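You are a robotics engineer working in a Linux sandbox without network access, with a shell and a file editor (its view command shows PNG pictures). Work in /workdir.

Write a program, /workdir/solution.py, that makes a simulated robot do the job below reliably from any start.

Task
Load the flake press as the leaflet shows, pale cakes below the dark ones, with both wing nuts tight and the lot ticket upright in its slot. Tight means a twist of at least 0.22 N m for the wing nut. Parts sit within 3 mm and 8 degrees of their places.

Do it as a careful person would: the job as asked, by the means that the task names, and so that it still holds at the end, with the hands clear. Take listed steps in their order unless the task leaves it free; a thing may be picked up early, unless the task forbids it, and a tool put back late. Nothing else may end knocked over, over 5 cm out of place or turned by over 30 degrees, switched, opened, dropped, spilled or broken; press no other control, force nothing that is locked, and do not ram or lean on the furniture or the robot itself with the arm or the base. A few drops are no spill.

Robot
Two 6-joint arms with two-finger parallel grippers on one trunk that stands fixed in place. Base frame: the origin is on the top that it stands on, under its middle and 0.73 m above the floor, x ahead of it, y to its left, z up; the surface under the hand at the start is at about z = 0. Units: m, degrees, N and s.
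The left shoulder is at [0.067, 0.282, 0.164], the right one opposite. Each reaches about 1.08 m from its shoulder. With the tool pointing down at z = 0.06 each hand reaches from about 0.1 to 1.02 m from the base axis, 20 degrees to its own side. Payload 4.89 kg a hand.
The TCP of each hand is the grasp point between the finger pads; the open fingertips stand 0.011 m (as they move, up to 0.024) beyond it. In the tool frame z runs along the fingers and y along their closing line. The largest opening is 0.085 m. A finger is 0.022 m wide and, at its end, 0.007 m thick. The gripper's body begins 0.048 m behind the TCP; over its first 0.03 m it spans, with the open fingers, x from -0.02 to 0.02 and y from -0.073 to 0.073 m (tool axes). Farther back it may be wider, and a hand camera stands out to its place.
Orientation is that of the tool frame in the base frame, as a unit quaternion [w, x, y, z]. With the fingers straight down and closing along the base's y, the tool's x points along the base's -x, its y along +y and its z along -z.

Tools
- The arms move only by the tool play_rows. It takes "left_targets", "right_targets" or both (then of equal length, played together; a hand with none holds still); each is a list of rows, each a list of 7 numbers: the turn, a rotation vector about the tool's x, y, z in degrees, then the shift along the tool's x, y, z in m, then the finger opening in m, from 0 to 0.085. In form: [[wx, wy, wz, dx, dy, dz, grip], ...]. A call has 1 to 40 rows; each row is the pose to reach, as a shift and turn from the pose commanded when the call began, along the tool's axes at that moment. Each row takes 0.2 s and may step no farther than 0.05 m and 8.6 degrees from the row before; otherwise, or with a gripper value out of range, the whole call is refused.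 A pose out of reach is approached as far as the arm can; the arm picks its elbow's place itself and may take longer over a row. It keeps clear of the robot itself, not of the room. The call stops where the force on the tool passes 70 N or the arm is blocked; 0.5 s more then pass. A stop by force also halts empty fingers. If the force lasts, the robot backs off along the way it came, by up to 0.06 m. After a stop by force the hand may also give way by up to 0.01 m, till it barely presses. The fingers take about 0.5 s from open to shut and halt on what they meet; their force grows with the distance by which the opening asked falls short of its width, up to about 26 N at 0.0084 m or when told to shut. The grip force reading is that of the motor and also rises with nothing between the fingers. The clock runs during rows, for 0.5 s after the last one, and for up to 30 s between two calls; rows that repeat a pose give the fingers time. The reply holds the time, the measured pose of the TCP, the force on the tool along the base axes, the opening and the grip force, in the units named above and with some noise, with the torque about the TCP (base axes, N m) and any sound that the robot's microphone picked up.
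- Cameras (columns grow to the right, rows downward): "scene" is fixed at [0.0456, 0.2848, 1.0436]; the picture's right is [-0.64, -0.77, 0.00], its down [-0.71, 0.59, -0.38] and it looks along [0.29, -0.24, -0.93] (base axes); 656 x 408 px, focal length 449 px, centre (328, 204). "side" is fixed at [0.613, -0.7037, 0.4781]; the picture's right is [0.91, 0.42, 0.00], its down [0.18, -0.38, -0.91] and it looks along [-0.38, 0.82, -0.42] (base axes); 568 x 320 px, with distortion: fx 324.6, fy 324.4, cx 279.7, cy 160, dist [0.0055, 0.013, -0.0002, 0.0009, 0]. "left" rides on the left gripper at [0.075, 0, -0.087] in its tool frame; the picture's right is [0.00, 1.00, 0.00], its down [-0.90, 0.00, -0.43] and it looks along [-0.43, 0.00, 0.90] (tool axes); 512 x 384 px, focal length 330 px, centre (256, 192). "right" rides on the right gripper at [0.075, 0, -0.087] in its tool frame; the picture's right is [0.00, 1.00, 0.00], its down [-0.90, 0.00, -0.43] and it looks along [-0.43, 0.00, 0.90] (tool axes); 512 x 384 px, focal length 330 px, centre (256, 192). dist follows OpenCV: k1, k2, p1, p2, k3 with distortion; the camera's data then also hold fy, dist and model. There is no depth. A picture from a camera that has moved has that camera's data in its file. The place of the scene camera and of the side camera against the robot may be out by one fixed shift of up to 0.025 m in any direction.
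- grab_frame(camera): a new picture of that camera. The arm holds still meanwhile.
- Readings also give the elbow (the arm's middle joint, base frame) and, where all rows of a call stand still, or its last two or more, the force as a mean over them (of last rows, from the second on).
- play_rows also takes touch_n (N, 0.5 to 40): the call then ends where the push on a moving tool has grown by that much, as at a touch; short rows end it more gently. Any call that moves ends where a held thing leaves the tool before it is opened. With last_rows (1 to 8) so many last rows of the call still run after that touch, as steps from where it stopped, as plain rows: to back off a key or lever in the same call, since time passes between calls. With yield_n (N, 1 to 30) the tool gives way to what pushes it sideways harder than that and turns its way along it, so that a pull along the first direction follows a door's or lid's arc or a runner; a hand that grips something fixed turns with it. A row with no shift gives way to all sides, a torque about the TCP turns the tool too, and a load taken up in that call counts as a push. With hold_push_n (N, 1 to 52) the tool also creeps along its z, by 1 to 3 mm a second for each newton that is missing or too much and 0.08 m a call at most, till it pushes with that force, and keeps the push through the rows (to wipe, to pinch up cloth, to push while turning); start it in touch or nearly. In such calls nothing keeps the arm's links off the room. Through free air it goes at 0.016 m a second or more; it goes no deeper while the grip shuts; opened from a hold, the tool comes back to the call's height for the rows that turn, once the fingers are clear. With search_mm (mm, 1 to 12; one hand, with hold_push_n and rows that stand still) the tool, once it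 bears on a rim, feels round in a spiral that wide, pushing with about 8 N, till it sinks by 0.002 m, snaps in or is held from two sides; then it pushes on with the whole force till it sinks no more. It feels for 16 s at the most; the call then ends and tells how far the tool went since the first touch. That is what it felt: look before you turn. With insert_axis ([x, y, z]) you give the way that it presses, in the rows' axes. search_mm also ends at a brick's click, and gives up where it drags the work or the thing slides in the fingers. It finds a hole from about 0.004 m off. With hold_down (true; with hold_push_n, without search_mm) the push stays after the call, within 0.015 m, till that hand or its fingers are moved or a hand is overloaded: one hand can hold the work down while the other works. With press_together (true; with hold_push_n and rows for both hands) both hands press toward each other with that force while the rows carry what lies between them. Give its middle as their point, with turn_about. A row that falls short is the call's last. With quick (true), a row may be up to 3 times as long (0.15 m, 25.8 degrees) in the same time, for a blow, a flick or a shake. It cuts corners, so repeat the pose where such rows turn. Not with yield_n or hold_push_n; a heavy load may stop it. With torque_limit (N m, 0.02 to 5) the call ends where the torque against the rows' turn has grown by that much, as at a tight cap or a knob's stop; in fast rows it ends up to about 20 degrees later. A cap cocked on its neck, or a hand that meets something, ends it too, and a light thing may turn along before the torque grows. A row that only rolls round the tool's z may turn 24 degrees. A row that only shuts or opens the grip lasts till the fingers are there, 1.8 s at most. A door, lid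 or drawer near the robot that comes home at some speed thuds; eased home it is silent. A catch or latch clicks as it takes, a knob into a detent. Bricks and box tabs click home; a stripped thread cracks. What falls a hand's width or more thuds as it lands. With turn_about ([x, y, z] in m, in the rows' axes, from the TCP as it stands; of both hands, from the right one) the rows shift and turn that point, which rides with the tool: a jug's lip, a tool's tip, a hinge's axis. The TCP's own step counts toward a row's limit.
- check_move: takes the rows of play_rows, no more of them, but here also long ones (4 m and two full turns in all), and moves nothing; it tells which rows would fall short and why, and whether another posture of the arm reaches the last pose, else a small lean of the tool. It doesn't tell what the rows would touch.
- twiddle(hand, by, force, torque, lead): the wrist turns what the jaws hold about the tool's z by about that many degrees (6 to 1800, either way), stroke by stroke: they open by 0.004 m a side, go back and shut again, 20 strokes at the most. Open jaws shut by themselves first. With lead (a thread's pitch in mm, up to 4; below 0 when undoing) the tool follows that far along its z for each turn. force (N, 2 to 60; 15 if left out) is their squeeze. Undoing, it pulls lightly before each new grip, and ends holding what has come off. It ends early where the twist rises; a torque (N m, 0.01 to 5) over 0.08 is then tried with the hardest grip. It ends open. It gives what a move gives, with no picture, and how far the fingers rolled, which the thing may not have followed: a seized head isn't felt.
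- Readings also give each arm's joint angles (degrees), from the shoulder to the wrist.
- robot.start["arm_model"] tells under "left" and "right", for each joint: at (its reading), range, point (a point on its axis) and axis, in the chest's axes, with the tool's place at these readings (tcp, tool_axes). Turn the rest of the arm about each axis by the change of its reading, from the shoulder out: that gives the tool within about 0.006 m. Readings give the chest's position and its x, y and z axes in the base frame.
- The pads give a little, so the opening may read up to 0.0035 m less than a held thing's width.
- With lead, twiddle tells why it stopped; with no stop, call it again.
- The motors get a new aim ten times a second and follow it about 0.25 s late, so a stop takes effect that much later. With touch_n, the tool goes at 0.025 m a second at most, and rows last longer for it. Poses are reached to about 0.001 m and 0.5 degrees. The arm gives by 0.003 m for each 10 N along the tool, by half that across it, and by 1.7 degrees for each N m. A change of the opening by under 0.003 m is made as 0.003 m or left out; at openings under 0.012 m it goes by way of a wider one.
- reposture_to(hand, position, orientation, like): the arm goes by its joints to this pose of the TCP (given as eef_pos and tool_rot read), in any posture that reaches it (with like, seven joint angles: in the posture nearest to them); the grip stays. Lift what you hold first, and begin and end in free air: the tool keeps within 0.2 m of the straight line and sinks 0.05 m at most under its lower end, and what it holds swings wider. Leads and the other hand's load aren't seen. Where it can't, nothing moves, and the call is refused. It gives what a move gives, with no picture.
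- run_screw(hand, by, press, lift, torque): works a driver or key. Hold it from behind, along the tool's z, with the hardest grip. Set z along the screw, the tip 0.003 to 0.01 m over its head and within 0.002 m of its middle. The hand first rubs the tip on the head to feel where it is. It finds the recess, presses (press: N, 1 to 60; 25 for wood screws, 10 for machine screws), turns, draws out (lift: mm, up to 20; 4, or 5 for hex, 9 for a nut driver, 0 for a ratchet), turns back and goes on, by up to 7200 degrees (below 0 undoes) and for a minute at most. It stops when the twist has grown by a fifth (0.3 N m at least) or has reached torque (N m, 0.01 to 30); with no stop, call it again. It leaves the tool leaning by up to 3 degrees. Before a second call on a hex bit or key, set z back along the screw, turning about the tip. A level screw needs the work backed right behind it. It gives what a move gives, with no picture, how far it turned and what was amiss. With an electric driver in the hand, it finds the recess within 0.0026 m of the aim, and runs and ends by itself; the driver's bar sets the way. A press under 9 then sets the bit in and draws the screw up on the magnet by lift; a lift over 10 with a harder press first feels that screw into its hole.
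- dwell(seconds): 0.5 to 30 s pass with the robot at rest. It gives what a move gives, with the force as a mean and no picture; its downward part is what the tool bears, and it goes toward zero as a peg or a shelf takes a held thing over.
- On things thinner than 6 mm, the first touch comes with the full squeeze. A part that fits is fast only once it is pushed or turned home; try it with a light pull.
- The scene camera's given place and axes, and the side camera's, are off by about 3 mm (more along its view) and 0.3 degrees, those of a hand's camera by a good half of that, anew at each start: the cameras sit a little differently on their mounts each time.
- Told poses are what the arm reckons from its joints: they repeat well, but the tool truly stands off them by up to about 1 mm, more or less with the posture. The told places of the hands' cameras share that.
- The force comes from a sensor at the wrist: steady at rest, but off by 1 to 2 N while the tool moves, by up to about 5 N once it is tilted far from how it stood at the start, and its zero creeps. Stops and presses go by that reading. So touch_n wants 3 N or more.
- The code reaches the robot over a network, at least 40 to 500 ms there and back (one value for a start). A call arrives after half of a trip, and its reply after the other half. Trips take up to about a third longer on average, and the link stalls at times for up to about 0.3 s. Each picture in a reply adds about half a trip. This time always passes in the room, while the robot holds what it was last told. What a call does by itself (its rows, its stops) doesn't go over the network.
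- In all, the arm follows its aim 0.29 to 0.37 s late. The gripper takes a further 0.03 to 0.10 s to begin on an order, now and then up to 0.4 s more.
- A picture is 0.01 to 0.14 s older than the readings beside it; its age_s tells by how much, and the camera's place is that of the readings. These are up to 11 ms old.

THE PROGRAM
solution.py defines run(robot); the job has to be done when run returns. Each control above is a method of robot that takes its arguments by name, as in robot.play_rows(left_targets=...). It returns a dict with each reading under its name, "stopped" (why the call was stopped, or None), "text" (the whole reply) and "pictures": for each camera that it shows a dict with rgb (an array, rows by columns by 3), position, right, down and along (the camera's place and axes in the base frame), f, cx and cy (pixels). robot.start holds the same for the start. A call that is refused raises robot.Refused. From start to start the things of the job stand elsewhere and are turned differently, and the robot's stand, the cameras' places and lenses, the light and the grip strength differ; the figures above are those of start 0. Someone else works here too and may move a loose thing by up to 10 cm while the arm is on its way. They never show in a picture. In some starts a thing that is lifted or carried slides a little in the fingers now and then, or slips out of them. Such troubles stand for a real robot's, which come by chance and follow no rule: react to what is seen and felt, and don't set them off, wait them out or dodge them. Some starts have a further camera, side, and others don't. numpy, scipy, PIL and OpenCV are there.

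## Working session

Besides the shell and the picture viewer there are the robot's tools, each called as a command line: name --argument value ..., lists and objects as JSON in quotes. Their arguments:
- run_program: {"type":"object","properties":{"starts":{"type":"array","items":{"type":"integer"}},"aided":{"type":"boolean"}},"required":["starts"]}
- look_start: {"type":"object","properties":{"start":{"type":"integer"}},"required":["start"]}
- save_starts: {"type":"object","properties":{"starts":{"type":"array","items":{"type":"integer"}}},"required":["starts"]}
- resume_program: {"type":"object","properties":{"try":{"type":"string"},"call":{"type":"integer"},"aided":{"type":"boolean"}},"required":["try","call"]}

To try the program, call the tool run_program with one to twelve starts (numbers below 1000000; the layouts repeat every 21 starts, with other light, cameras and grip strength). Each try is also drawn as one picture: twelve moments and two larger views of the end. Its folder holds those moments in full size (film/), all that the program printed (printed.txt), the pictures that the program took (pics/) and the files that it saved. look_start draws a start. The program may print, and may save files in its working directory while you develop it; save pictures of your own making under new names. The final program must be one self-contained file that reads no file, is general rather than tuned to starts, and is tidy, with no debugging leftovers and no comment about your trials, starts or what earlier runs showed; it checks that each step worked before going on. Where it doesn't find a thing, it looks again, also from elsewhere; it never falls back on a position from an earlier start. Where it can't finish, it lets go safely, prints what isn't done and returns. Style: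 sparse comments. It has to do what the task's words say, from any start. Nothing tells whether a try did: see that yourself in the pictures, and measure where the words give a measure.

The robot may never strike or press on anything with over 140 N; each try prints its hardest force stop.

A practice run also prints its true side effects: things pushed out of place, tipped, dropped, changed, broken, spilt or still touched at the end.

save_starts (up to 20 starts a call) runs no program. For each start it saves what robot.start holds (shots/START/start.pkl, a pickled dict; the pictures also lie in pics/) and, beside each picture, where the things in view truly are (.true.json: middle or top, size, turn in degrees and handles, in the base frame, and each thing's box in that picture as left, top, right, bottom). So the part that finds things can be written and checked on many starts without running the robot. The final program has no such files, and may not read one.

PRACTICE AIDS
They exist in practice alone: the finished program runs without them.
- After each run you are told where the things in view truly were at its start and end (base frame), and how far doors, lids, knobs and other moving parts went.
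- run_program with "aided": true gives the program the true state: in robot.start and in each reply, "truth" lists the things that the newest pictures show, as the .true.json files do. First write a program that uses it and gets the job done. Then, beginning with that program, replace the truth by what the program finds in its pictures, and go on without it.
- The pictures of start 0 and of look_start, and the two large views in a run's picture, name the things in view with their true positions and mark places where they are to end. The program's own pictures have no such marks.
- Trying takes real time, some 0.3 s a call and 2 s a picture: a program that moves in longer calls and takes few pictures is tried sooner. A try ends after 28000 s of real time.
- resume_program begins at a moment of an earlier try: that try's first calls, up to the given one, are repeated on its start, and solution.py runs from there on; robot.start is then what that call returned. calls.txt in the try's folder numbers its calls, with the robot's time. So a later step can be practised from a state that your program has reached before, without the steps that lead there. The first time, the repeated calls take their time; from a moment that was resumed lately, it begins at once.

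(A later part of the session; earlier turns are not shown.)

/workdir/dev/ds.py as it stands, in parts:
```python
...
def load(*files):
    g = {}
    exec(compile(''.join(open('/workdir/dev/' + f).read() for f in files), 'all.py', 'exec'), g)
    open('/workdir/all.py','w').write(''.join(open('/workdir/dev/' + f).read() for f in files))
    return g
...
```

```bash
cd /workdir/dev; cat d_plan.py; cat z_debug.py
```

```text
# ---------------------------------------------------------------- planning

STACK = ('pale cake', 'parting plate', 'dark cake', 'follower block', 'yoke bar', 'die spring', 'wing nut')
ON_STUD = ('die spring', 'wing nut')
DEPTHS = {  # how far below a part's middle the fingertips go, best first, in mm
    'pale cake': (1, -1, -3), 'dark cake': (4, 2, 0, -2), 'parting plate': (5, 3.5, 2, 1.4),
    'follower block': (5, 1, -3, -7), 'yoke bar': (4, 2.5, 1), 'die spring': (7, 4, 0, -4),
    'wing nut': (9, 8, 7, 6, 5, 4), 'lot ticket': (-17,),
}
Grasp = namedtuple('Grasp', 'cost T width opening')
Plan = namedtuple('Plan', 'cost goal end')


class Obstacles:
    def __init__(self, groups, boards):
        self.points = np.vstack([points for points, _ in groups])
        self.margins = np.concatenate([np.full(len(points), margin) for points, margin in groups])
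        self.boards = boards

    def floor(self, points):
        over = [(np.abs(carry(inv(T), points)[:, :2]) < BOARD_HALF + 0.003).all(1) for T in self.boards]
        return BOARD_TOP * MM * np.any([np.zeros(len(points)), *over], axis=0)


def seat(kind, end):
    """Where a part belongs, in the press's frame."""
    height = SHAPES[kind].size[2] / 2 + BED_TOP * MM
    if kind == 'lot ticket':
        return shift(0, SLOT_Y * MM, height)
    x = 0 if kind == 'yoke bar' else STUD_X if kind in ON_STUD else POCKET_X
    return shift(end * x * MM, 0, height + sum(SHAPES[k].size[2] for k in STACK[:STACK.index(kind)]))


def entry(kind):
    """How far above its seat a part first meets the press."""
    top = SLOT_TOP if kind == 'lot ticket' else STUD_TOP if kind in ON_STUD + ('yoke bar',) else GUIDE_TOP
    return max(top * MM + SHAPES[kind].size[2] / 2 - seat(kind, 1)[2, 3], 0)


def stances(kind):
    """The turns of a part that leave it standing as it should."""
    step = 15 if kind in ON_STUD else 180 if kind in ('yoke bar', 'lot ticket') else 90
    flips = (0,) if kind in ('wing nut', 'lot ticket') else (0, 180)
    return [turn(Z, yaw) @ turn(X, flip) for flip in flips for yaw in range(0, 360, step)]


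def closing_lines(part):
    x, y, z = part.T[:3, :3].T
    if part.kind in ON_STUD and not part.upright:
        level = unit(np.cross(z, Z))
        return [level, -level]
    if part.kind == 'die spring':
        return [np.cos(a) * x + np.sin(a) * y for a in np.radians(np.arange(0, 360, 15))]
    lines = [y] if part.kind in ('yoke bar', 'wing nut', 'lot ticket') and part.upright else [x, y, z]
    return [s * c for c in lines for s in (1, -1) if abs(c[2]) < 0.5]


def grasps(hand, part, obstacles):
    """All the ways in which this hand can take the part where it lies, best first."""
    found = []
    centre = part.T[:3, 3]
    corners = carry(part.T, part.shape.corners) - centre
    for closing in closing_lines(part):
        width = np.ptp(corners @ closing)
        if width > 0.07:
            continue
        up = part.T[:3, 2] if part.upright else unit(Z - closing * closing[2])
        depths = np.array(DEPTHS[part.kind]) * MM
        if not part.upright:
            depths = np.minimum(-(corners @ up).min() - np.arange(0.5, 5) * MM, 0.009)
        square = pose(centre, np.column_stack([np.cross(closing, -up), closing, -up]))
        if part.kind == 'yoke bar':
            square = square @ shift(x=0.018)  # brings one of its holes under the camera
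        for pitch in (0, 5, -5, 12, -12, 20, -20, 27, -27, 34, -34, 41, -41, 48, -48):
            aimed = square @ turn(Y, pitch)
            lean = angle(aimed[:3, 2], -Z)
            if lean > 52 or abs(pitch) > 20 and part.kind == 'yoke bar':
                continue
            for (i, depth), spare in itertools.product(enumerate(depths), (0.016, 0.008)):
                bite = (depth - 0.011 * abs(np.sin(np.radians(pitch)))) / np.cos(np.radians(pitch))
                T = aimed @ shift(z=bite - fingertip(width))
                if hand.posture(T)[0] < 0:
                    break
                if hand.room(T, obstacles, width) < 0:
                    continue
                room = min(hand.room(T @ shift(z=-back), obstacles, width + spare) for back in (0.045, 0.025, 0.01, 0))
                if room > 0:
                    cost = 0.3 * lean + abs(pitch) + 4 * i + 6 * (spare < 0.01) + 4 * max(0, 2 - room / MM)
                    found.append(Grasp(cost + 0.01 * abs(hand.posture(T)[1]), T, width, width + spare))
                    break
    return sorted(found, key=lambda grasp: grasp.cost)


def fitting(hand, load, width, press, ends, obstacles, bound=np.inf):
    """The best way to bring a part, held like this, to its seat."""
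    best = None
    kind = load.kind
    limit = 3 if kind in ('wing nut', 'lot ticket') else 6 if kind in STACK[:3] else 21
    for end, stance in itertools.product(ends, stances(kind)):
        goal = press @ seat(kind, end) @ stance
        if kind == 'lot ticket':  # let go before the fingertips come down on the guides
            goal = shift(z=max(0, (GUIDE_TOP + 1.5) * MM + fingertip(width) - (goal @ inv(load.T))[2, 3])) @ goal
        T = goal @ inv(load.T)
        lean = angle(T[:3, 2], -Z)
        if lean > limit or kind not in ON_STUD and abs(T[:3, 1] @ press[:3, 1]) < 0.9:
            continue
        roll = hand.posture(T)[1]
        cost = lean + (0.05 * abs(roll - 150) if kind == 'wing nut' else 0.02 * abs(roll)) + 0.5 * max(0, abs(roll) - 160)
        if cost < bound:
            room = min(hand.room(shift(z=up) @ T, obstacles, width + spare_in_press(kind))
                       for up in (0, 0.015, 0.03, hover_height(goal, kind)))
            cost += 4 * max(0, 3 - room / MM)
            if room > 0 and cost < bound:
                best, bound = Plan(cost, goal, end), cost
    return best


def spare_in_press(kind):
    return 0 if kind == 'lot ticket' else 0.008


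def hover_height(goal, kind):
    return STUD_TOP * MM + 0.018 - Part(kind, goal).foot


class Ground:
    """The bare stretches of the mat and of the boards."""

    def __init__(self, bare, obstacles):
        bare = bare.astype(np.uint8)
        for T in obstacles.boards:
            bare[within(T, BOARD_HALF + 0.004) & ~within(T, BOARD_HALF - 0.004)] = 0
        bare[self.cells(obstacles.points)] = 0
        self.clear = cv2.distanceTransform(bare, cv2.DIST_L2, 5) * CELL
        self.obstacles = obstacles

    @staticmethod
    def cells(points):
        return tuple(((points[:, :2] - CHART[0, 0]) / CELL).round().astype(int).clip(0, np.array(CHART.shape[:2]) - 1).T)

    def spots(self, hand, part):
        """Roomy places near the part, where this hand can reach straight down."""
        places = CHART[::3, ::3].reshape(-1, 2)
        clear = self.clear[::3, ::3].ravel()
        worth = np.minimum(clear, 0.06 + 0.03 * (part.kind == 'yoke bar')) - 0.1 * norm(places - part.T[:2, 3], axis=1)
        spots = []
        for i in np.argsort(-worth):
            if clear[i] < np.sort(part.shape.size)[1] / 2 + 0.012 or any(norm(places[i] - p[:2]) < 0.04 for p in spots):
                continue
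            spot = np.append(places[i], self.obstacles.floor(np.append(places[i], 0)[None]))
            if all(hand.room(pointing(spot + 0.045 * Z, yaw), self.obstacles, 0.06) > 0 for yaw in (-90, -45, 0, 45, 90)):
                spots.append(spot)
                if len(spots) == 8:
                    break
        return spots


def staging(hand, load, width, was_up, spots, ground, bound=np.inf):
    """The best way to set a held part down: upright, or so that it tips upright, or else as it lay."""
    tips_back = {'wing nut': 44, 'die spring': 12}.get(load.kind, 0)
    ups = [(0, s * load.T[:3, 2], tips_back) for s in ((1,) if load.kind == 'wing nut' else (1, -1))]
    ways = []
    for price, up, slack in ups * (load.kind != 'lot ticket') + [(200, was_up, 0)]:
        ideal = wrap(180 - np.degrees(np.arctan2(up[0], up[2])))
        for pitch in {np.clip(ideal, -limit, limit) for limit in (50, 56, 62, 68)}:
            if abs(up[1]) < 0.3 and abs(ideal - pitch) <= slack:
                ways += [(price + abs(ideal - pitch) + 0.2 * abs(pitch) + rank + 0.01 * abs(yaw), spot, yaw, pitch)
                         for rank, spot in enumerate(spots) for yaw in range(-180, 180, 30)]
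    for cost, spot, yaw, pitch in sorted(ways, key=lambda way: way[0]):
        if cost >= bound:
            break
        R = pose(R=(pointing((0, 0, 0), yaw, pitch) @ load.T)[:3, :3])
        part = load.at(pose(spot - load.at(R).foot * Z) @ R)
        drop = max(0, spot[2] + 1.2 * MM - carry(part.T @ inv(load.T), hand_corners(width)[:2])[..., 2].min())
        T = shift(z=drop) @ part.T @ inv(load.T)
        if drop < 0.005 and abs(hand.posture(T)[1]) < 160 and ground.clear[ground.cells(part.skin)].min() > 0.008 and all(
                hand.room(A, ground.obstacles, width + 0.012) > 0 for A in (T, T @ shift(z=-0.045), shift(z=0.03) @ T)):
            return Plan(cost, T @ load.T, None)
    return None


def best_grasp(part, options, finish):
    """Of these grasps, the one that goes best with what is to follow."""
    best, bound = None, np.inf
    for grasp in options:
        plan = grasp.cost < bound and finish(part.at(inv(grasp.T) @ part.T), grasp, bound - grasp.cost)
        if plan:
            best, bound = grasp, grasp.cost + plan.cost
    return best


import pickle, traceback


def _fmt(a):
    if isinstance(a, np.ndarray) and a.shape == (4, 4):
        return '<%s yaw %.1f tilt %.1f>' % (_fmt(a[:3, 3] * 1000), heading(a[:3, 0]), angle(a[:3, 2], Z))
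    if isinstance(a, np.ndarray):
        return str(a.round(1).tolist())
    if isinstance(a, (list, tuple)):
        return '(' + ' '.join(map(_fmt, a)) + ')'
    return '%.4g' % a if isinstance(a, float) else str(a)


_calls = []


def log(*a):
    print('[%d]' % len(_calls), *map(_fmt, a), flush=True)


class _Recorder:
    def __init__(self, robot):
        self._robot, self.Refused, self.start = robot, robot.Refused, robot.start

    def __getattr__(self, name):
        def call(**kw):
            try:
                r = getattr(self._robot, name)(**kw)
            except self.Refused as e:
                _calls.append((name, kw, str(e)))
                raise
            slim = dict(r)
            slim['pictures'] = {k: dict(p, rgb=cv2.imencode('.png', p['rgb'])[1]) for k, p in r.get('pictures', {}).items()}
            _calls.append((name, kw, slim))
            if r.get('stopped') and 'as much as was asked' not in r['stopped'] or 'out of reach' in r['text'] and name != 'check_move':
                log('  STOP', r.get('stopped') or r['text'][:200])
            for line in r['text'].split('\n'):
                if 'sound' in line or 'heard' in line:
                    log('  SOUND', line)
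            return r
        return call


_run = run


def run(robot):
    try:
        _run(_Recorder(robot))
    except Exception:
        traceback.print_exc()
    pickle.dump([(n, kw, r if isinstance(r, str) else dict(r, pictures=None)) for n, kw, r in _calls], open('calls.pkl', 'wb'))
    pickle.dump(_looks, open('looks.pkl', 'wb'))


_looks, _jobs = [], []
_look, _init = Hand.look, Job.__init__


def _new_init(self, robot):
    _init(self, robot)
    _jobs.append(self)


def _new_look(self):
    import sys
    view, job = _look(self), _jobs[0]
    f = sys._getframe(1)
    while f.f_code.co_name.startswith('<'):
        f = f.f_back
    part = f.f_locals.get('part')
    _looks.append(dict(call=len(_calls), tag=f.f_code.co_name, side=self.side, T=self.T, gap=self.gap, mount=self.mount.copy(), cast=self.cast,
                       load=self.load and (self.load.kind, self.load.T.copy()), press=job.press and job.press.T, seated=dict(job.seated),
                       part=(part.kind, part.T) if isinstance(part, Part) else None,
                       stands=job.stands, boards=job.boards, leaflet=job.leaflet, bare=job.bare,
                       loose=[(p.kind, p.T) for p in job.loose], pic=_calls[-1][2]['pictures'][self.side]))
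    truth = _calls[-1][2].get('truth')
    if truth and self.load:
        p = (self.T @ self.load.T)[:3, 3]
        t = min((t for t in truth if 'centre' in t), key=lambda t: norm(t['centre'] - p))
        log('  TRUE hold', t['name'], self.T[:3, :3].T @ (t['centre'] - p) * 1000, 'tilt', t['tilt'])
    return view


Hand.look, Job.__init__ = _new_look, _new_init
```

```bash
cd /workdir/dev; cat e_job.py
```

```text
# ---------------------------------------------------------------- the job

ENDS = {kind: (0,) if kind in ('yoke bar', 'lot ticket') else (-1, 1) for kind in STACK + ('lot ticket',)}
OVERHEAD = turn(Z, 90) @ turn(X, 180) @ inv(CAMERA)
LOOKOUTS = ((0.40, 0.34), (0.40, 0.10), (0.31, 0.16), (0.31, 0.42))
VIEWPOINTS = ((0, 25), (-80, -5), (0, -5), (80, -5), (-45, 55), (45, 55), (0, 55), (-45, 25), (-90, 55), (0, 40), (-45, 40))
NEAR = (6, 6, 0.01, 0.01, 0.01, 8)
PITCH, RUN_DOWN, SNUG, TIGHT, ENOUGH = 0.00125, 1980, 0.15, 0.33, 0.27


class Job:
    def __init__(self, robot):
        self.hands = [Hand(robot, side) for side in ('left', 'right')]
        self.active = self.located_by = None
        self.leaflet = self.press = self.bare = None
        self.boards, self.loose, self.stands = [], [], []
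        self.seated = {}
        self.nut_holds = {}
        self.tight = False

    # what is where

    @property
    def assembly(self):
        return [Part(kind, self.press.T @ T) for (kind, _), T in self.seated.items()]

    def besides(self, part=None):
        return [other for other in (self.press, *self.assembly, *self.loose) if other is not part]

    def open_ends(self, kind):
        return [end for end in ENDS[kind] if (kind, end) not in self.seated]

    def obstacles(self, skip=None):
        groups = [(np.zeros((1, 3)), 0)] + [(points, MM) for points in self.stands]
        groups += [(part.skin, 2 * MM) for part in self.loose if part is not skip]
        if self.press:
            groups += [(part.skin, 0.3 * MM) for part in (self.press, *self.assembly)]
        if self.leaflet is not None:
            low, high = (np.linspace(*edge, 60) for edge in self.leaflet.reshape(2, 2, 3))
            groups.append((np.linspace(low, high, 40).reshape(-1, 3), 0.01))
        return Obstacles(groups, self.boards)

    def travel(self, hand, goal, then=()):
        if not hand.go(goal, self.obstacles(), then):
            raise Setback('the hand did not get to where it was going')

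    def take_over(self, hand):
        if self.active and self.active is not hand:
            self.travel(self.active, self.active.home)
        self.active = hand

    def survey(self, wide):
        views = []
        for hand in sorted(self.hands, key=lambda hand: hand is not self.active):
            self.take_over(hand)
            views += [hand.look() for x, y in LOOKOUTS[:4 if wide else 2]
                      if hand.go(shift(x, y * hand.sign, 0.48) @ OVERHEAD, self.obstacles())]
        if self.leaflet is None:
            self.leaflet = find_leaflet(views)
        for view in views:
            view.blind |= cloth(view) | view.cover([self.leaflet] * (self.leaflet is not None), 4)
        if len(self.boards) < 2:
            self.boards = find_boards(views)
        self.spot_press(views)
        wanted = {kind: len(self.open_ends(kind)) - sum(bool(h.load) and h.load.kind == kind for h in self.hands) for kind in ENDS}
        found = find_parts(views, [kind for kind in ENDS if wanted[kind]], [self.press, *self.assembly], self.obstacles().floor)
        self.loose = [part for kind in ENDS for part in [p for p in found if p.kind == kind][:wanted[kind]]]
        self.stands = self.stands or [points for points in map(stand_under, self.loose) if len(points)]
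        for view in views:
            hidden = view.cover([solid for part in self.loose for solid in part.solids], 4)
            view.maps['bare'] = np.max([view.tint('mat'), view.tint('wood'), hidden], axis=0)
        self.bare = (chart(views, 'bare', 0.005) > 0.1) & within(shift(0.33, 0), (0.2, 0.56))
        log('survey', [(p.kind, p.T, p.score) for p in self.loose])

    def spot_press(self, views):
        if self.press and match(self.press, views, self.assembly) > 0.4:
            return
        T = find_press(views)
        if T is None:
            raise Setback('the press is not in sight')
        if self.press and T[:3, 0] @ self.press.T[:3, 0] < 0:
            T = T @ turn(Z, 180)
        self.press, self.located_by = fit(Part('press', T), views, FLAT, (6, 4, 3, 2)), None

    def locate_press(self, hand):
        """Measure the press from three sides with this hand's camera, which also tells how that camera sits."""
        self.located_by = None
        above = (*self.press.T[:2, 3], 0.23 if hand.load else 0.19)
        views = [hand.look() for yaw in (-100, 0, 100) if hand.go(pointing(above, yaw - 30 * hand.sign), self.obstacles())]
        others = self.besides(self.press)
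        sides = [fit(self.press.at(self.press.T @ turn(Z, yaw)), views, FLAT, (12, 8, 6, 4, 3), others) for yaw in (0, 180)]
        press = sides[0] if self.seated else max(sides, key=lambda side: slot_darkness(side, views, others))
        press = fit(press, views, FLAT, (4, 3, 3, 2, 2, 1.5), others, calibrate=None if hand.calibrated else hand)
        log('press', hand.side, len(views), press.T, press.score, untwist(hand.mount) * (1000, 1000, 1000, 57, 57, 57))
        if len(views) < 2 or press.score < 0.4:
            raise Setback('the press is not where it was seen')
        self.press, self.located_by, hand.calibrated = press, hand, True

    def press_in_place(self, view):
        seen = fit(self.press, [view], NEAR, (10, 7, 5, 3, 2, 2), self.besides(self.press))
        studs = [(end * STUD_X * MM, 0, 0) for end in (-1, 1)]
        log('  press check', (carry(inv(self.press.T) @ seen.T, studs) - studs)[:, :2] * 1000, seen.score)
        return seen.score > 0.25 and norm(carry(seen.T, studs) - carry(self.press.T, studs), axis=1).max() < 0.0025

    def inspect(self, hand, part):
        """Measure a loose part from close by."""
        views, others = [], self.besides(part)
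        for yaw, pitch in VIEWPOINTS:
            R = pointing((0, 0, 0), yaw * hand.sign, pitch)
            T = pose(part.T[:3, 3] - carry(R @ CAMERA, (0, -0.012, 0.26 if part.kind == 'yoke bar' else 0.2))) @ R
            eye = (T @ CAMERA)[:3, 3]
            if len(views) < 3 and all(angle(eye - part.T[:3, 3], v.T[:3, 3] - part.T[:3, 3]) > 25 for v in views):
                if hand.room(T, self.obstacles()) > 0.005 and hand.go(T, self.obstacles()):
                    views.append(hand.look())
        if len(views) < 2:
            raise Setback(f'the {part.kind} cannot be seen from close by')
        seen = settle(right_way_up(fit(part, views, LOOSE, (14, 10, 7, 5, 4, 3, 2, 2), others)), views, others)
        if seen.score < SURE or seen.T[2, 2] < 0.99:
            other = recognise([part.kind], views[0], [views[0].project(part.T[:3, 3])], views, others, self.obstacles().floor)
            seen = other if other and other.score > seen.score + 0.02 else seen
        log('  inspect', len(views), seen.T, seen.score)
        if seen.score < 0.4:
            raise Setback(f'the {part.kind} is not where it was seen')
        part.T, part.measured = seen.T, True

    # taking a part

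    def grasp_for(self, hand, part, kind):
        """A grasp that leads to the part's seat, if its turn has come, or else to a better place on the bench."""
        obstacles = self.obstacles(part)
        options = grasps(hand, part, obstacles)
        ends = self.open_ends(kind) if part.kind == kind else []
        direct = best_grasp(part, options, lambda load, grasp, bound: fitting(
            hand, load, grasp.width, self.press.T, ends, obstacles, bound))
        if direct or not options:
            return direct
        ground = Ground(self.bare, obstacles)
        spots = ground.spots(hand, part)
        return best_grasp(part, options, lambda load, grasp, bound: staging(
            hand, load, grasp.width, grasp.T[2, :3], spots, ground, bound))

    def choose(self, kind):
        """The hand and the part to go for: one of this kind, or else one that lies in its way."""
        wanted = sorted((part for part in self.loose if part.kind == kind), key=lambda part: -norm(part.T[:2, 3]))
        if not wanted:
            raise Setback(f'no {kind} is in sight')
        neighbours = [part for part in self.loose if part.kind != kind and apart(part.T, wanted[0].T) < 0.12]
        for part in wanted + sorted(neighbours, key=lambda part: apart(part.T, wanted[0].T)):
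            for hand in sorted(self.hands, key=lambda hand: -hand.sign * part.T[1, 3]):
                if not part.measured or self.grasp_for(hand, part, kind):
                    return hand, part
        raise Setback(f'no hand can take the {kind}')

    def fetch(self, kind):
        hand, part = self.choose(kind)
        self.take_over(hand)
        if self.located_by is not hand:
            self.locate_press(hand)
        self.inspect(hand, part)
        grasp = self.grasp_for(hand, part, kind)
        if not grasp:
            return
        log('  grasp', grasp.cost, grasp.T, grasp.width)
        hand.grip = grasp.opening
        self.travel(hand, grasp.T @ shift(z=-0.045), [grasp.T])
        seen = fit(part, [hand.look()], NEAR, (12, 8, 5, 3, 2, 2), self.besides(part))
        log('  pre-grasp', (seen.T - part.T)[:3, 3] * 1000, turned(seen.T, part.T), seen.score)
        if seen.score < 0.3 or apart(seen.T, part.T) > 0.003:
            raise Setback(f'the {part.kind} has been moved')
        hand.move(grasp.T, 0.004, touch_n=5)
        if apart(hand.T, grasp.T) > 0.0025:
            raise Setback(f'the fingers met something on their way to the {part.kind}')
        hand.set_grip(0)
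        log('  gripped', hand.gap, hand.reply[hand.side + '_grip_force'], (hand.T - grasp.T)[:3, 3] * 1000)
        if not -0.0035 < hand.gap - grasp.width < 0.003 or hand.gap < 0.002:
            raise Setback(f'the fingers missed the {part.kind}')
        held = inv(grasp.T) @ part.T
        held[[0, 2], 3] = (inv(hand.T) @ part.T)[[0, 2], 3]
        hand.load, hand.width, hand.was_up = Part(part.kind, held, True), hand.gap, grasp.T[2, :3]
        self.loose.remove(part)
        lifted = shift(z=0.03) @ hand.aim
        hand.move(lifted if hand.posture(lifted)[0] >= 0 else hand.aim @ shift(z=-0.035))

    def check_hold(self, hand):
        if abs(hand.gap - hand.width) > min(0.004, hand.width / 2):
            raise Setback(f'the {hand.load.kind} has slipped out of the fingers')

    def measure_hold(self, hand, view):
        """See how the part now sits between the fingers; True if it hasn't slid."""
        seen = thought = hand.load.at(hand.T @ hand.load.T)
        for spread, reaches in (((8, 0.3, 8, 0.3, 12, 0.3), (30, 20, 12, 8, 5)), ((1, 0.3, 1, 0.3, 2, 0.3), (3, 3, 2))):
            seen = fit(seen, [view], spread, reaches, axes=hand.T[:3, :3])
        before, after = view.project(thought.skin), view.project(seen.skin)
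        strayed = np.percentile(norm(after - before, axis=1)[view.sees(before, True)], 90)
        held = inv(hand.T) @ seen.T
        log('  hold', untwist(held @ inv(hand.load.T))[3:] * 57.3, (held - hand.load.T)[:3, 3] * 1000, seen.score, strayed)
        if strayed < 5:
            return True
        if seen.kind in ON_STUD:  # too small to tell its distance: take it to have slid along the fingers
            ray = held[:3, 3] - (inv(hand.T) @ view.T)[:3, 3]
            held[:3, 3] += ray * (hand.load.T - held)[0, 3] / ray[0]
        hand.load.T = held
        return False

    # putting it in

    def deliver(self, hand, kind):
        self.check_hold(hand)
        if self.located_by is not hand:
            self.locate_press(hand)
        load, obstacles = hand.load, self.obstacles()
        plan = load.kind == kind and fitting(hand, load, hand.width, self.press.T, self.open_ends(kind), obstacles)
        if not plan:
            return self.set_down(hand)
        T = plan.goal @ inv(load.T)
        self.travel(hand, shift(z=hover_height(plan.goal, kind)) @ T, [T])
        self.check_hold(hand)
        view = hand.look()
        if not self.press_in_place(view):
            self.located_by = None
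        if self.measure_hold(hand, view) and self.located_by:
            self.insert(hand, plan)

    def set_down(self, hand):
        load, ground = hand.load, Ground(self.bare, self.obstacles())
        plan = staging(hand, load, hand.width, hand.was_up, ground.spots(hand, load.at(hand.T @ load.T)), ground)
        if not plan:
            raise Setback(f'there is no place to set the {load.kind} down')
        T = plan.goal @ inv(load.T)
        log('  staging', plan.cost, plan.goal, T)
        self.travel(hand, shift(z=0.03) @ T, [T])
        self.check_hold(hand)
        if not self.measure_hold(hand, hand.look()):
            return
        self.lower(hand, T, 5)
        log('  down', (hand.T - T)[:3, 3] * 1000)
        if hand.T[2, 3] > T[2, 3] + 0.005:
            self.back_off(hand)
            raise Setback(f'something lies where the {load.kind} was to be set down')
        part = right_way_up(Part(load.kind, plan.goal))
        hand.release(0.012)
        self.loose.append(part)
        hand.move(hand.aim @ shift(z=-0.045))

    def lower(self, hand, T, push):
        """Bring the load down to this tool pose or to its first touch, the last bit slowly."""
        if hand.move(shift(z=0.003) @ T, 0.004, touch_n=push):
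            hand.move(shift(z=-0.003) @ T, MM, touch_n=3)
        self.check_hold(hand)
        return hand.T[2, 3] - T[2, 3]

    def insert(self, hand, plan):
        kind = hand.load.kind
        T = plan.goal @ inv(hand.load.T)
        if kind == 'wing nut':
            T = shift(z=RUN_DOWN / 360 * PITCH) @ T
        rim = (STUD_TOP if kind in STACK[4:] else SLOT_TOP if kind == 'lot ticket' else GUIDE_TOP) * MM
        rim -= hand.load.at(T @ hand.load.T).foot
        hand.move(shift(z=hand.aim[2, 3] - T[2, 3]) @ T)
        if kind == 'lot ticket':
            hand.move(T, 0.003, touch_n=4)
            above = hand.T[2, 3] - T[2, 3]
        else:
            above = self.lower(hand, T, 5 if kind == 'wing nut' else 8)
        log('  lowered', above * 1000, rim * 1000, hand.force, (hand.T - T)[:2, 3] * 1000)
        home = 0.002 + max(0, hand.load.at(T @ hand.load.T).foot - T[2, 3] + fingertip(hand.width)) * (kind == 'parting plate')
        for _ in range(3):
            if above < home:
                break
            if above > rim - 0.003:
                hand.play([hand.aim] * 2, hold_push_n=8, search_mm=4)
                log('  search', [l for l in hand.reply['text'].split('\n') if 'first touch' in l])
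            T[:2, 3] = hand.T[:2, 3]
            above = self.lower(hand, T, 12)
            log('  again', above * 1000, hand.force)
        if above >= home:
            self.back_off(hand)
            raise Setback(f'the {kind} does not go home')
        if kind == 'wing nut':
            self.run_down(hand, plan.end)
        elif kind == 'lot ticket':
            hand.move(pose(-0.8 * MM * self.press.T[:3, 1]) @ hand.aim)
        hand.release(0.008)
        stance = right_way_up(Part(kind, inv(self.press.T) @ plan.goal)).T
        stance[:3, 3] = seat(kind, plan.end)[:3, 3]
        self.seated[kind, plan.end] = stance
        hand.move(shift(z=0.185 - hand.aim[2, 3]) @ hand.aim, 0.02)
        self.confirm(hand.look(), kind, plan.end)

    def confirm(self, view, kind, end):
        part = Part(kind, self.press.T @ self.seated[kind, end])
        others = [other for other in self.besides() if apart(other.T, part.T) > MM]
        seen = fit(part, [view], (3, 3, 1, 3, 3, 5), (8, 5, 3, 2, 2), others)
        log('  seated', kind, end, (seen.T - part.T)[:3, 3] * 1000, turned(seen.T, part.T), seen.score)

    def back_off(self, hand):
        hand.move(shift(z=max(0.01, 0.19 - hand.aim[2, 3])) @ hand.aim, 0.02)

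    # the wing nuts

    def run_down(self, hand, end):
        """Start the nut on its thread and turn it down to just above its spring."""
        axis = shift(*(inv(hand.T) @ self.press.T @ seat('wing nut', end))[:2, 3])
        start = hand.posture(hand.T)[1]
        for _ in range(2):
            angles = np.arange(8, min(153, hand.posture(hand.aim)[1] + 160), 8)
            hand.play([hand.aim @ axis @ turn(Z, a) @ inv(axis) for a in angles], hold_push_n=5, torque_limit=0.3)
        on_thread, done = hand.aim, start - hand.posture(hand.T)[1]
        came_off = hand.move(shift(z=0.004) @ on_thread, MM, touch_n=4)
        log('  thread', done, on_thread[2, 3], hand.T[2, 3], came_off)
        if came_off:
            self.back_off(hand)
            raise Setback('the wing nut did not take the thread')
        hand.move(on_thread)
        hand.release(0.032)
        hand.move(pointing(carry(hand.aim @ axis, np.zeros(3)), heading(hand.aim[:3, 1]) - 90))
        while done < RUN_DOWN - 5:
            hand.take_new_hold()
            stroke = min(180, RUN_DOWN - done)
            done += stroke
            if not hand.roll(stroke, stroke / 360 * PITCH, torque_limit=0.2):
                break
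        log('  run down', done, hand.T, hand.torque)
        hand.set_grip(0.05)
        self.nut_holds[end] = inv(self.press.T) @ hand.aim

    def tighten(self, hand, end, target):
        """Turn a nut on until it takes this twist: the twist reached, and how far the hand turned for it."""
        T = self.press.T @ self.nut_holds[end]
        if hand.posture(T)[1] < -20:
            T = T @ turn(Z, -180)
        hand.grip = 0.05
        self.travel(hand, shift(z=0.04) @ T, [T])
        if not self.press_in_place(hand.look()):
            self.located_by = None
            raise Setback('the press has moved')
        hand.move(T @ turn(Z, -15), 0.004, touch_n=5)
        if apart(hand.T, T) > 0.003:
            raise Setback('the fingers met something on their way to the wing nut')
        hand.set_grip(0.05)
        zero = hand.torque[2]
        hand.set_grip(0)
        peak = travel = 0
        twists = []
        while peak < target and travel < 720:
            if hand.posture(hand.aim)[1] < -145:
                hand.take_new_hold()
            step = 20 if peak < target - 0.12 else 8
            hand.roll(step, step / 360 * PITCH, pace=5)
            peak, travel = max(peak, hand.torque[2] - zero), travel + step
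            twists.append(round(hand.torque[2] - zero, 2))
        log('  tighten', end, travel, twists, hand.gap)
        hand.set_grip(0.05)
        self.nut_holds[end] = inv(self.press.T) @ hand.aim
        hand.move(shift(z=0.04) @ hand.aim)
        return peak, travel

    def tighten_both(self):
        """Snug one nut, then take turns, so that the yoke stays level and neither ends up slack."""
        hand = self.active
        if self.located_by is not hand:
            self.locate_press(hand)
        first, last = self.nut_holds
        self.tighten(hand, last, SNUG)
        twists = [self.tighten(hand, end, TIGHT)[0] for end in (first, last, first)]
        if min(twists[-2:]) < ENOUGH:
            raise Setback('a wing nut does not come tight')
        self.tight = True
        self.located_by = None

    # the whole

    def next_step(self):
        kind = next((kind for kind in ENDS if self.open_ends(kind)), None)
        return 'tightening' if kind in ('lot ticket', None) and not self.tight else kind

    def advance(self, step):
        holder = next((hand for hand in self.hands if hand.load), None)
        log('==', step, holder and holder.load.kind)
        if holder:
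            self.take_over(holder)
            self.deliver(holder, step)
        elif step == 'tightening':
            self.tighten_both()
        else:
            self.fetch(step)

    def get_clear(self):
        hand = self.active
        if hand.load and abs(hand.gap - hand.width) > min(0.004, hand.width / 2):
            hand.load = None
        if not hand.load and hand.aim[2, 3] < 0.17:
            hand.set_grip(max(hand.grip, hand.gap + 0.008))
            hand.move(hand.aim @ shift(z=-0.04))
        self.back_off(hand)

    def work(self):
        for hand in self.hands:
            hand.move(hand.home)
        setbacks, moves, stale = 0, 0, True
        while (step := self.next_step()) and setbacks < 8 and moves < 40:
            progress = len(self.seated), self.tight
            try:
                if stale:
                    self.survey(wide=setbacks > 1)
                stale = False
                self.advance(step)
            except (Setback, self.hands[0].robot.Refused) as setback:
                print(f'Looking again: {setback}.')
                setbacks, stale = setbacks + 1, True
                self.get_clear()
            moves += 1
            if progress != (len(self.seated), self.tight):
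                setbacks = moves = 0
        self.travel(self.active, self.active.home)


def run(robot):
    job = Job(robot)
    job.work()
    print('left:', job.next_step())
```

```bash
cd /workdir; ls runs | tail -30; ls runs/018_start2 | head -20; ls runs/018_start2/film; cat dev/sub.py dev/ds.py; cat /tmp/t9.py
```

```text
003_start0
004_start0
005_start0
006_start0
007_start0
008_start0
009_start0
010_start22
010_start25
010_start26
010_start27
010_start28
010_start29
010_start30
010_start35
011_start20
012_start20
013_start20
014_start20
015_start20
016_start20
017_start2
018_start2
018_start3
calls.pkl
calls.txt
film
film.png
looks.pkl
pics
printed.txt
solution.py
00_0s.png
01_59s.png
02_100s.png
03_147s.png
04_211s.png
05_296s.png
06_417s.png
07_574s.png
08_800s.png
09_939s.png
10_1101s.png
11_1271s.png
def sub(f, pairs):
    f = '/workdir/dev/' + f
    s = open(f).read()
    for a, b in pairs:
        assert s.count(a) == 1, (f, a, s.count(a))
        s = s.replace(a, b)
    open(f, 'w').write(s)
def between(f, a, b, new):
    f = '/workdir/dev/' + f
    s = open(f).read()
    i = s.index(a); j = s.index(b, i) if b else len(s)
    open(f, 'w').write(s[:i] + new + s[j:])
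import pickle, glob, os, types
import numpy as np
NAMES = {'pale leaf cake': 'pale cake', 'dark leaf cake': 'dark cake'}
def load(*files):
    g = {}
    exec(compile(''.join(open('/workdir/dev/' + f).read() for f in files), 'all.py', 'exec'), g)
    open('/workdir/all.py','w').write(''.join(open('/workdir/dev/' + f).read() for f in files))
    return g
def sets():
    for f in sorted(glob.glob('/workdir/runs/009_*/data.pkl') + glob.glob('/workdir/runs/010_*/data.pkl')):
        yield int(f.split('start')[1].split('/')[0]), *pickle.load(open(f, 'rb'))
class H:
    def __init__(s, side): s.side, s.mount, s.cast, s.load = side, np.eye(4), None, None
def mkview(g, hands, d):
    h = hands[d['side']]; h.T, h.gap = d['T'], d['gap']
    v = g['View'](d['pic'], h); v.raw = d['pic']['rgb']; return v
def draw(g, view, parts, others=(), sc=3, crop=True, creases=True, pad=14):
    import cv2
    im = cv2.resize(view.raw[..., ::-1], None, fx=sc, fy=sc, interpolation=cv2.INTER_CUBIC); allp = []
    for p in parts:
        w, px, n, rim, L = g['contour'](p, view, [o for o in others if o is not p], creases); allp.append(px)
        for q, r in zip((px + 0.5) * sc - 0.5, rim): cv2.circle(im, tuple((q * 4).round().astype(int).tolist()), 4, (0, 0, 255) if r else (0, 255, 255), -1, cv2.LINE_AA, 2)
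    allp = np.vstack(allp) if allp else []
    if crop and len(allp):
        a = ((allp.min(0) - pad) * sc).clip(0).astype(int); b = ((allp.max(0) + pad) * sc).astype(int); im = im[a[1]:b[1], a[0]:b[0]]
    return im
def sheet(ims, out='/tmp/m.png', width=1600):
    import cv2
    rows = [[]]; x = 0
    for im in ims:
        if x + im.shape[1] > width and rows[-1]: rows.append([]); x = 0
        rows[-1].append(im); x += im.shape[1]
    R = []
    for r in rows:
        h = max(i.shape[0] for i in r); r = np.hstack([np.pad(i, ((0, h - i.shape[0]), (0, 0), (0, 0))) for i in r]); R.append(np.pad(r, ((0, 0), (0, max(0, width - r.shape[1])), (0, 0)))[:, :width])
    cv2.imwrite(out, np.vstack(R))
ALL = ('a_geom.py', 'b_hand.py', 'c_see.py', 'c_find.py', 'd_plan.py', 'e_job.py')
def looks(g, run, want=lambda l: True):
    import cv2
    d = glob.glob('/workdir/runs/' + run)[0]
    for l in pickle.load(open(d + '/looks.pkl', 'rb')):
        if not want(l): continue
        h = H(l['side']); h.T, h.gap, h.mount, h.cast = l['T'], l['gap'], l['mount'], l['cast']
        h.load = l['load'] and g['Part'](*l['load'], True)
        rgb = cv2.imdecode(l['pic']['rgb'], 1)
        v = g['View'](dict(l['pic'], rgb=rgb), h); v.raw = rgb
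        if l['press'] is not None:
            l['P'] = g['Part']('press', l['press']); l['A'] = [g['Part'](k, l['press'] @ T) for (k, _), T in l['seated'].items()]
        l['L'] = [g['Part'](*p) for p in l['loose']]
        yield l, v
import sys; sys.path.insert(0,'/workdir/dev')
from ds import *
g=load('a_geom.py'); globals().update(g)
calls=pickle.load(open(glob.glob('/workdir/runs/'+sys.argv[1])[0]+'/calls.pkl','rb'))
for i in range(int(sys.argv[2]),int(sys.argv[3])):
    n,kw,r=calls[i]
    if n!='play_rows': continue
    w,*xyz=r['right_tool_rot']; R=Rotation.from_quat([*xyz,w]).as_matrix(); p=np.array(r['right_eef_pos'])
    t=min([t for t in r['truth'] if t['name']=='wing nut'],key=lambda t:norm(t['centre']-p))
    y=heading(R[:,0])
    print(i,(p*1000).round(1),'hand %.1f nut %d rel %.0f'%(y,t['yaw'],(t['yaw']-y+90)%180-90),t['centre'][2],'gap %.1f'%(r['right_finger_gap']*1000),r['right_wrist_torque'],r['right_ft_force'], r['right_grip_force'])
```

```bash
cd /workdir; cut -c1-220 runs/018_start2/printed.txt | tail -60
```

```text
[389]   inspect 3 <[216.1, -248.8, 21.5] yaw 53.5 tilt 0.0> 0.825
[389]   grasp 7.868 <[216.9, -247.7, 37.8] yaw -126.5 tilt 175.0> 0.018
[392]   pre-grasp [0.1, 0.0, -0.0] 0.04603 0.7548
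[394]   gripped 0.0178 20.8 [0.1, 0.3, 0.1]
[395] == wing nut wing nut
[395]   staging 1 <[254.0, -255.0, 21.5] yaw -0.0 tilt 0.0> <[255.7, -255.0, 37.9] yaw -180.0 tilt 175.0>
[398]   TRUE hold wing nut [0.4, 0.4, 0.1] tilt 0
[398]   hold [-0.1, 1.2, -0.0] [-0.8, 0.3, 0.8] 0.7774 1.549
[400]   down [-0.1, -0.4, 0.0]
[402] == wing nut None
[411]   inspect 3 <[254.4, -255.2, 21.5] yaw 0.0 tilt 0.0> 0.8039
[411]   grasp 1.068 <[254.4, -255.2, 36.9] yaw -180.0 tilt 180.0> 0.018
[414]   pre-grasp [-0.1, 0.1, 0.0] 0.3006 0.7717
[416]   gripped 0.0178 20.6 [0.1, 0.2, 0.3]
[417] == wing nut wing nut
[421]   TRUE hold wing nut [0.6, -0.1, 0.1] tilt 1
[421]   press check [[-0.2, 0.0], [-0.2, -0.5]] 0.5862
[421]   hold [-0.1, -0.9, 0.1] [1.1, -0.3, 0.3] 0.7819 3.646
[424]   lowered 0.5102 3.113 [0.7, -0.2, 0.5] [-0.2, -0.2]
[427]   thread 304.4 0.1529 0.1529 False
[470]   run down 1980 <[259.4, -67.9, 147.3] yaw -162.9 tilt 179.7> [0.0, 0.1, 0.0]
[474]   seated wing nut -1 [0.6, -0.3, -0.3] 9.415 0.5151
[474] == wing nut None
[483]   inspect 3 <[211.1, -204.8, 21.5] yaw -5.3 tilt 0.0> 0.8213
[483]   grasp 1.278 <[211.1, -204.8, 36.9] yaw 174.7 tilt 180.0> 0.018
[486]   pre-grasp [-0.0, 0.1, -0.0] 0.4384 0.7865
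[488]   gripped 0.0178 20.5 [-0.2, -0.1, -0.1]
[489] == wing nut wing nut
[493]   TRUE hold wing nut [0.7, 0.4, -0.8] tilt 1
[493]   press check [[-0.4, 0.5], [-0.4, -0.3]] 0.666
[493]   hold [0.2, -1.1, 0.0] [0.9, -0.4, 0.4] 0.7444 3.505
[496]   lowered 2.435 3.136 [1.3, -0.1, 0.5] [0.8, -0.5]
[497]   STOP stopped in row 2 (right hand): it sank and bears again, or is held from two sides; the commanded pose is now the measured one
[497]   search (the right tool went since the first touch: [-0.0019, -0.0007, -0.0045])
[499]   again -1.965 [0.6, -0.2, 0.1]
[502]   thread 295.9 0.1503 0.1503 False
[545]   run down 1980 <[412.7, 25.0, 145.2] yaw -178.6 tilt 179.3> [0.0, 0.2, 0.0]
[549]   seated wing nut 1 [0.6, -1.2, 0.2] 5.464 0.3021
[549] == tightening None
[553]   press check [[-0.4, -1.2], [-0.4, -0.8]] 0.5927
[583]   tighten 1 312 (0 0 0.01 0.02 0.02 -0.01 0 0.01 -0.01 0.03 0 -0.01 0.02 0.02 0.08 -0.02 -0.04 -0.08 0.02 0.01 0.04 0.09 0.1 0.15) 0.0178
[588]   press check [[0.1, -0.5], [0.1, -1.4]] 0.6055
[609]   tighten -1 228 (0 0.01 0.07 0.1 0.14 0.14 0.21 0.18 0.18 0.19 0.14 0.18 0.2 0.22 0.16 0.17 0.18 0.44) 0.0185
[614]   press check [[-0.3, -0.9], [-0.3, -0.9]] 0.5673
[618]   tighten 1 20 (0.69) 0.0196
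[623]   press check [[0.2, -0.2], [0.2, -0.8]] 0.5488
[627]   tighten -1 20 (0.95) 0.0203
[629] == lot ticket None
[639] press right 3 <[336.7, -21.2, 0.0] yaw 31.3 tilt 0.0> 0.8247 [-0.7, -0.5, -3.1, -0.0, 0.1, 0.1]
[648]   inspect 3 <[316.2, -335.2, 35.5] yaw -0.1 tilt 1.0> 0.7081
[648]   grasp 0.4082 <[315.9, -334.5, 76.9] yaw 179.9 tilt 179.0> 0.004
[651]   pre-grasp [-0.2, -0.4, 0.0] 1.431 0.8634
[653]   gripped 0.0038 17.9 [0.3, 0.5, 0.4]
[654] == lot ticket lot ticket
[657]   TRUE hold lot ticket [1.4, -0.5, -1.0] tilt 1
[657]   press check [[1.3, -0.3], [1.3, -0.5]] 0.6135
[657]   hold [0.0, -1.2, -0.1] [1.0, -0.3, -1.7] 0.6899 1.17
[660]   lowered -0.08719 7.956 [1.0, 0.0, 0.2] [0.7, 0.0]
[664]   seated lot ticket 0 [-0.2, -0.1, 0.1] 0.2337 0.6548
left: None
```

View /workdir/runs/018_start2/film.png

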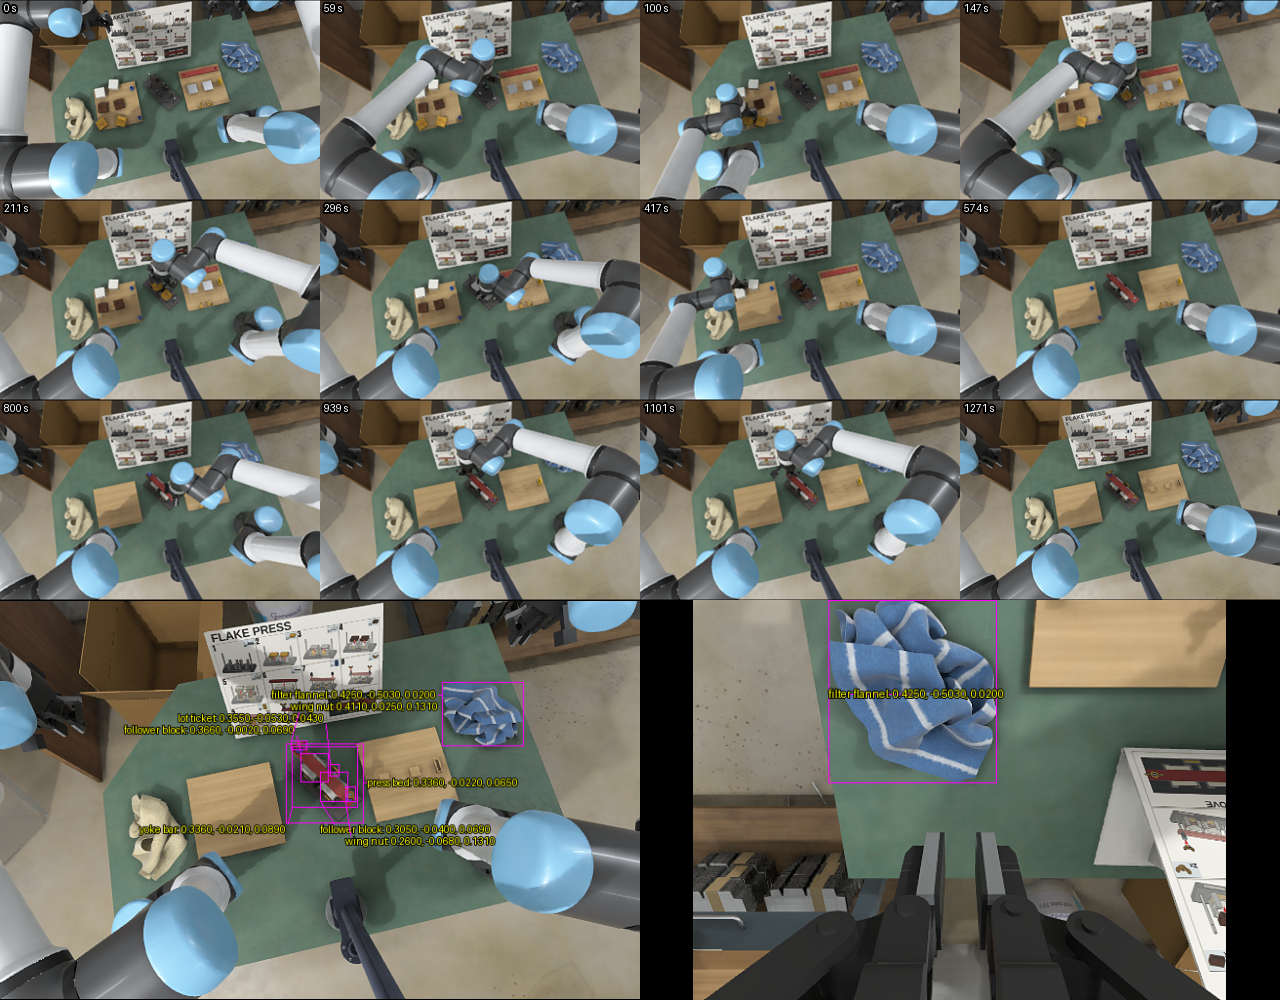

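```bash
cd /workdir; ls shots/3 shots/3/pics; python3 - <<'E'
import json,glob
t=json.load(open(glob.glob('/workdir/shots/3/pics/*scene*.true.json')[0]))
print(type(t)); 
for x in (t if isinstance(t,list) else t.get('things',t)): print(x)
E
```

```text
shots/3:
pics
start.pkl

shots/3/pics:
000_left.json
000_left.png
000_left.true.json
000_right.json
000_right.png
000_right.true.json
000_scene.json
000_scene.png
000_scene.true.json
000_side.json
000_side.png
000_side.true.json
<class 'dict'>
{'name': 'press bed', 'centre': [0.275, -0.016, 0.065], 'size': [0.21, 0.09, 0.131], 'yaw': 157.0, 'tilt': 0, 'foot_top_z': [0.0, 0.131], 'box': [278, 188, 352, 280]}
{'name': 'pale leaf cake', 'centre': [0.205, 0.318, 0.019], 'size': [0.05, 0.05, 0.016], 'yaw': -15.0, 'tilt': 0, 'foot_top_z': [0.011, 0.027], 'box': [162, 228, 191, 255]}
{'name': 'dark leaf cake', 'centre': [0.315, 0.3, 0.019], 'size': [0.05, 0.05, 0.016], 'yaw': -95.0, 'tilt': 0, 'foot_top_z': [0.011, 0.027], 'box': [182, 189, 208, 212]}
{'name': 'parting plate', 'centre': [0.312, -0.185, 0.023], 'size': [0.05, 0.05, 0.005], 'yaw': -90.0, 'tilt': 0, 'foot_top_z': [0.02, 0.025], 'box': [374, 218, 396, 240]}
{'name': 'follower block', 'centre': [0.397, 0.3, 0.025], 'size': [0.05, 0.05, 0.028], 'yaw': -90.0, 'tilt': 0, 'foot_top_z': [0.011, 0.039], 'box': [189, 158, 215, 182]}
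{'name': 'die spring', 'centre': [0.326, 0.152, 0.024], 'size': [0.018, 0.018, 0.026], 'yaw': 75.0, 'tilt': 0, 'foot_top_z': [0.011, 0.037], 'box': [248, 199, 257, 209]}
{'name': 'pale leaf cake', 'centre': [0.202, 0.164, 0.019], 'size': [0.05, 0.05, 0.016], 'yaw': 135.0, 'tilt': 0, 'foot_top_z': [0.011, 0.027], 'box': [224, 237, 252, 266]}
{'name': 'dark leaf cake', 'centre': [0.315, 0.215, 0.019], 'size': [0.05, 0.05, 0.016], 'yaw': -85.0, 'tilt': 0, 'foot_top_z': [0.011, 0.027], 'box': [216, 194, 239, 216]}
{'name': 'parting plate', 'centre': [0.312, -0.27, 0.023], 'size': [0.05, 0.05, 0.005], 'yaw': -90.0, 'tilt': 0, 'foot_top_z': [0.02, 0.025], 'box': [408, 223, 430, 245]}
{'name': 'follower block', 'centre': [0.397, 0.215, 0.025], 'size': [0.05, 0.05, 0.028], 'yaw': -90.0, 'tilt': 0, 'foot_top_z': [0.011, 0.039], 'box': [222, 163, 247, 187]}
{'name': 'die spring', 'centre': [0.217, 0.231, 0.024], 'size': [0.018, 0.018, 0.026], 'yaw': 151.0, 'tilt': 0, 'foot_top_z': [0.011, 0.037], 'box': [207, 236, 217, 246]}
{'name': 'yoke bar', 'centre': [0.4, -0.25, 0.017], 'size': [0.208, 0.028, 0.012], 'yaw': -90.0, 'tilt': 0, 'foot_top_z': [0.011, 0.023], 'box': [373, 189, 456, 212]}
{'name': 'lot ticket', 'centre': [0.315, -0.335, 0.036], 'size': [0.03, 0.004, 0.05], 'yaw': 180.0, 'tilt': 0, 'foot_top_z': [0.011, 0.061], 'box': [444, 227, 451, 243]}
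{'name': 'wing nut', 'centre': [0.233, -0.19, 0.022], 'size': [0.04, 0.018, 0.021], 'yaw': 90.0, 'tilt': 0, 'foot_top_z': [0.011, 0.032], 'box': [376, 257, 392, 265]}
{'name': 'wing nut', 'centre': [0.237, -0.322, 0.022], 'size': [0.04, 0.018, 0.021], 'yaw': -39.0, 'tilt': 0, 'foot_top_z': [0.011, 0.032], 'box': [433, 261, 445, 273]}
{'name': 'flake press leaflet', 'centre': [0.594, 0.049, 0.133], 'size': [0.42, 0.193, 0.265], 'yaw': -85.0, 'tilt': 0, 'foot_top_z': [0.0, 0.265], 'box': [213, 35, 403, 156]}
```

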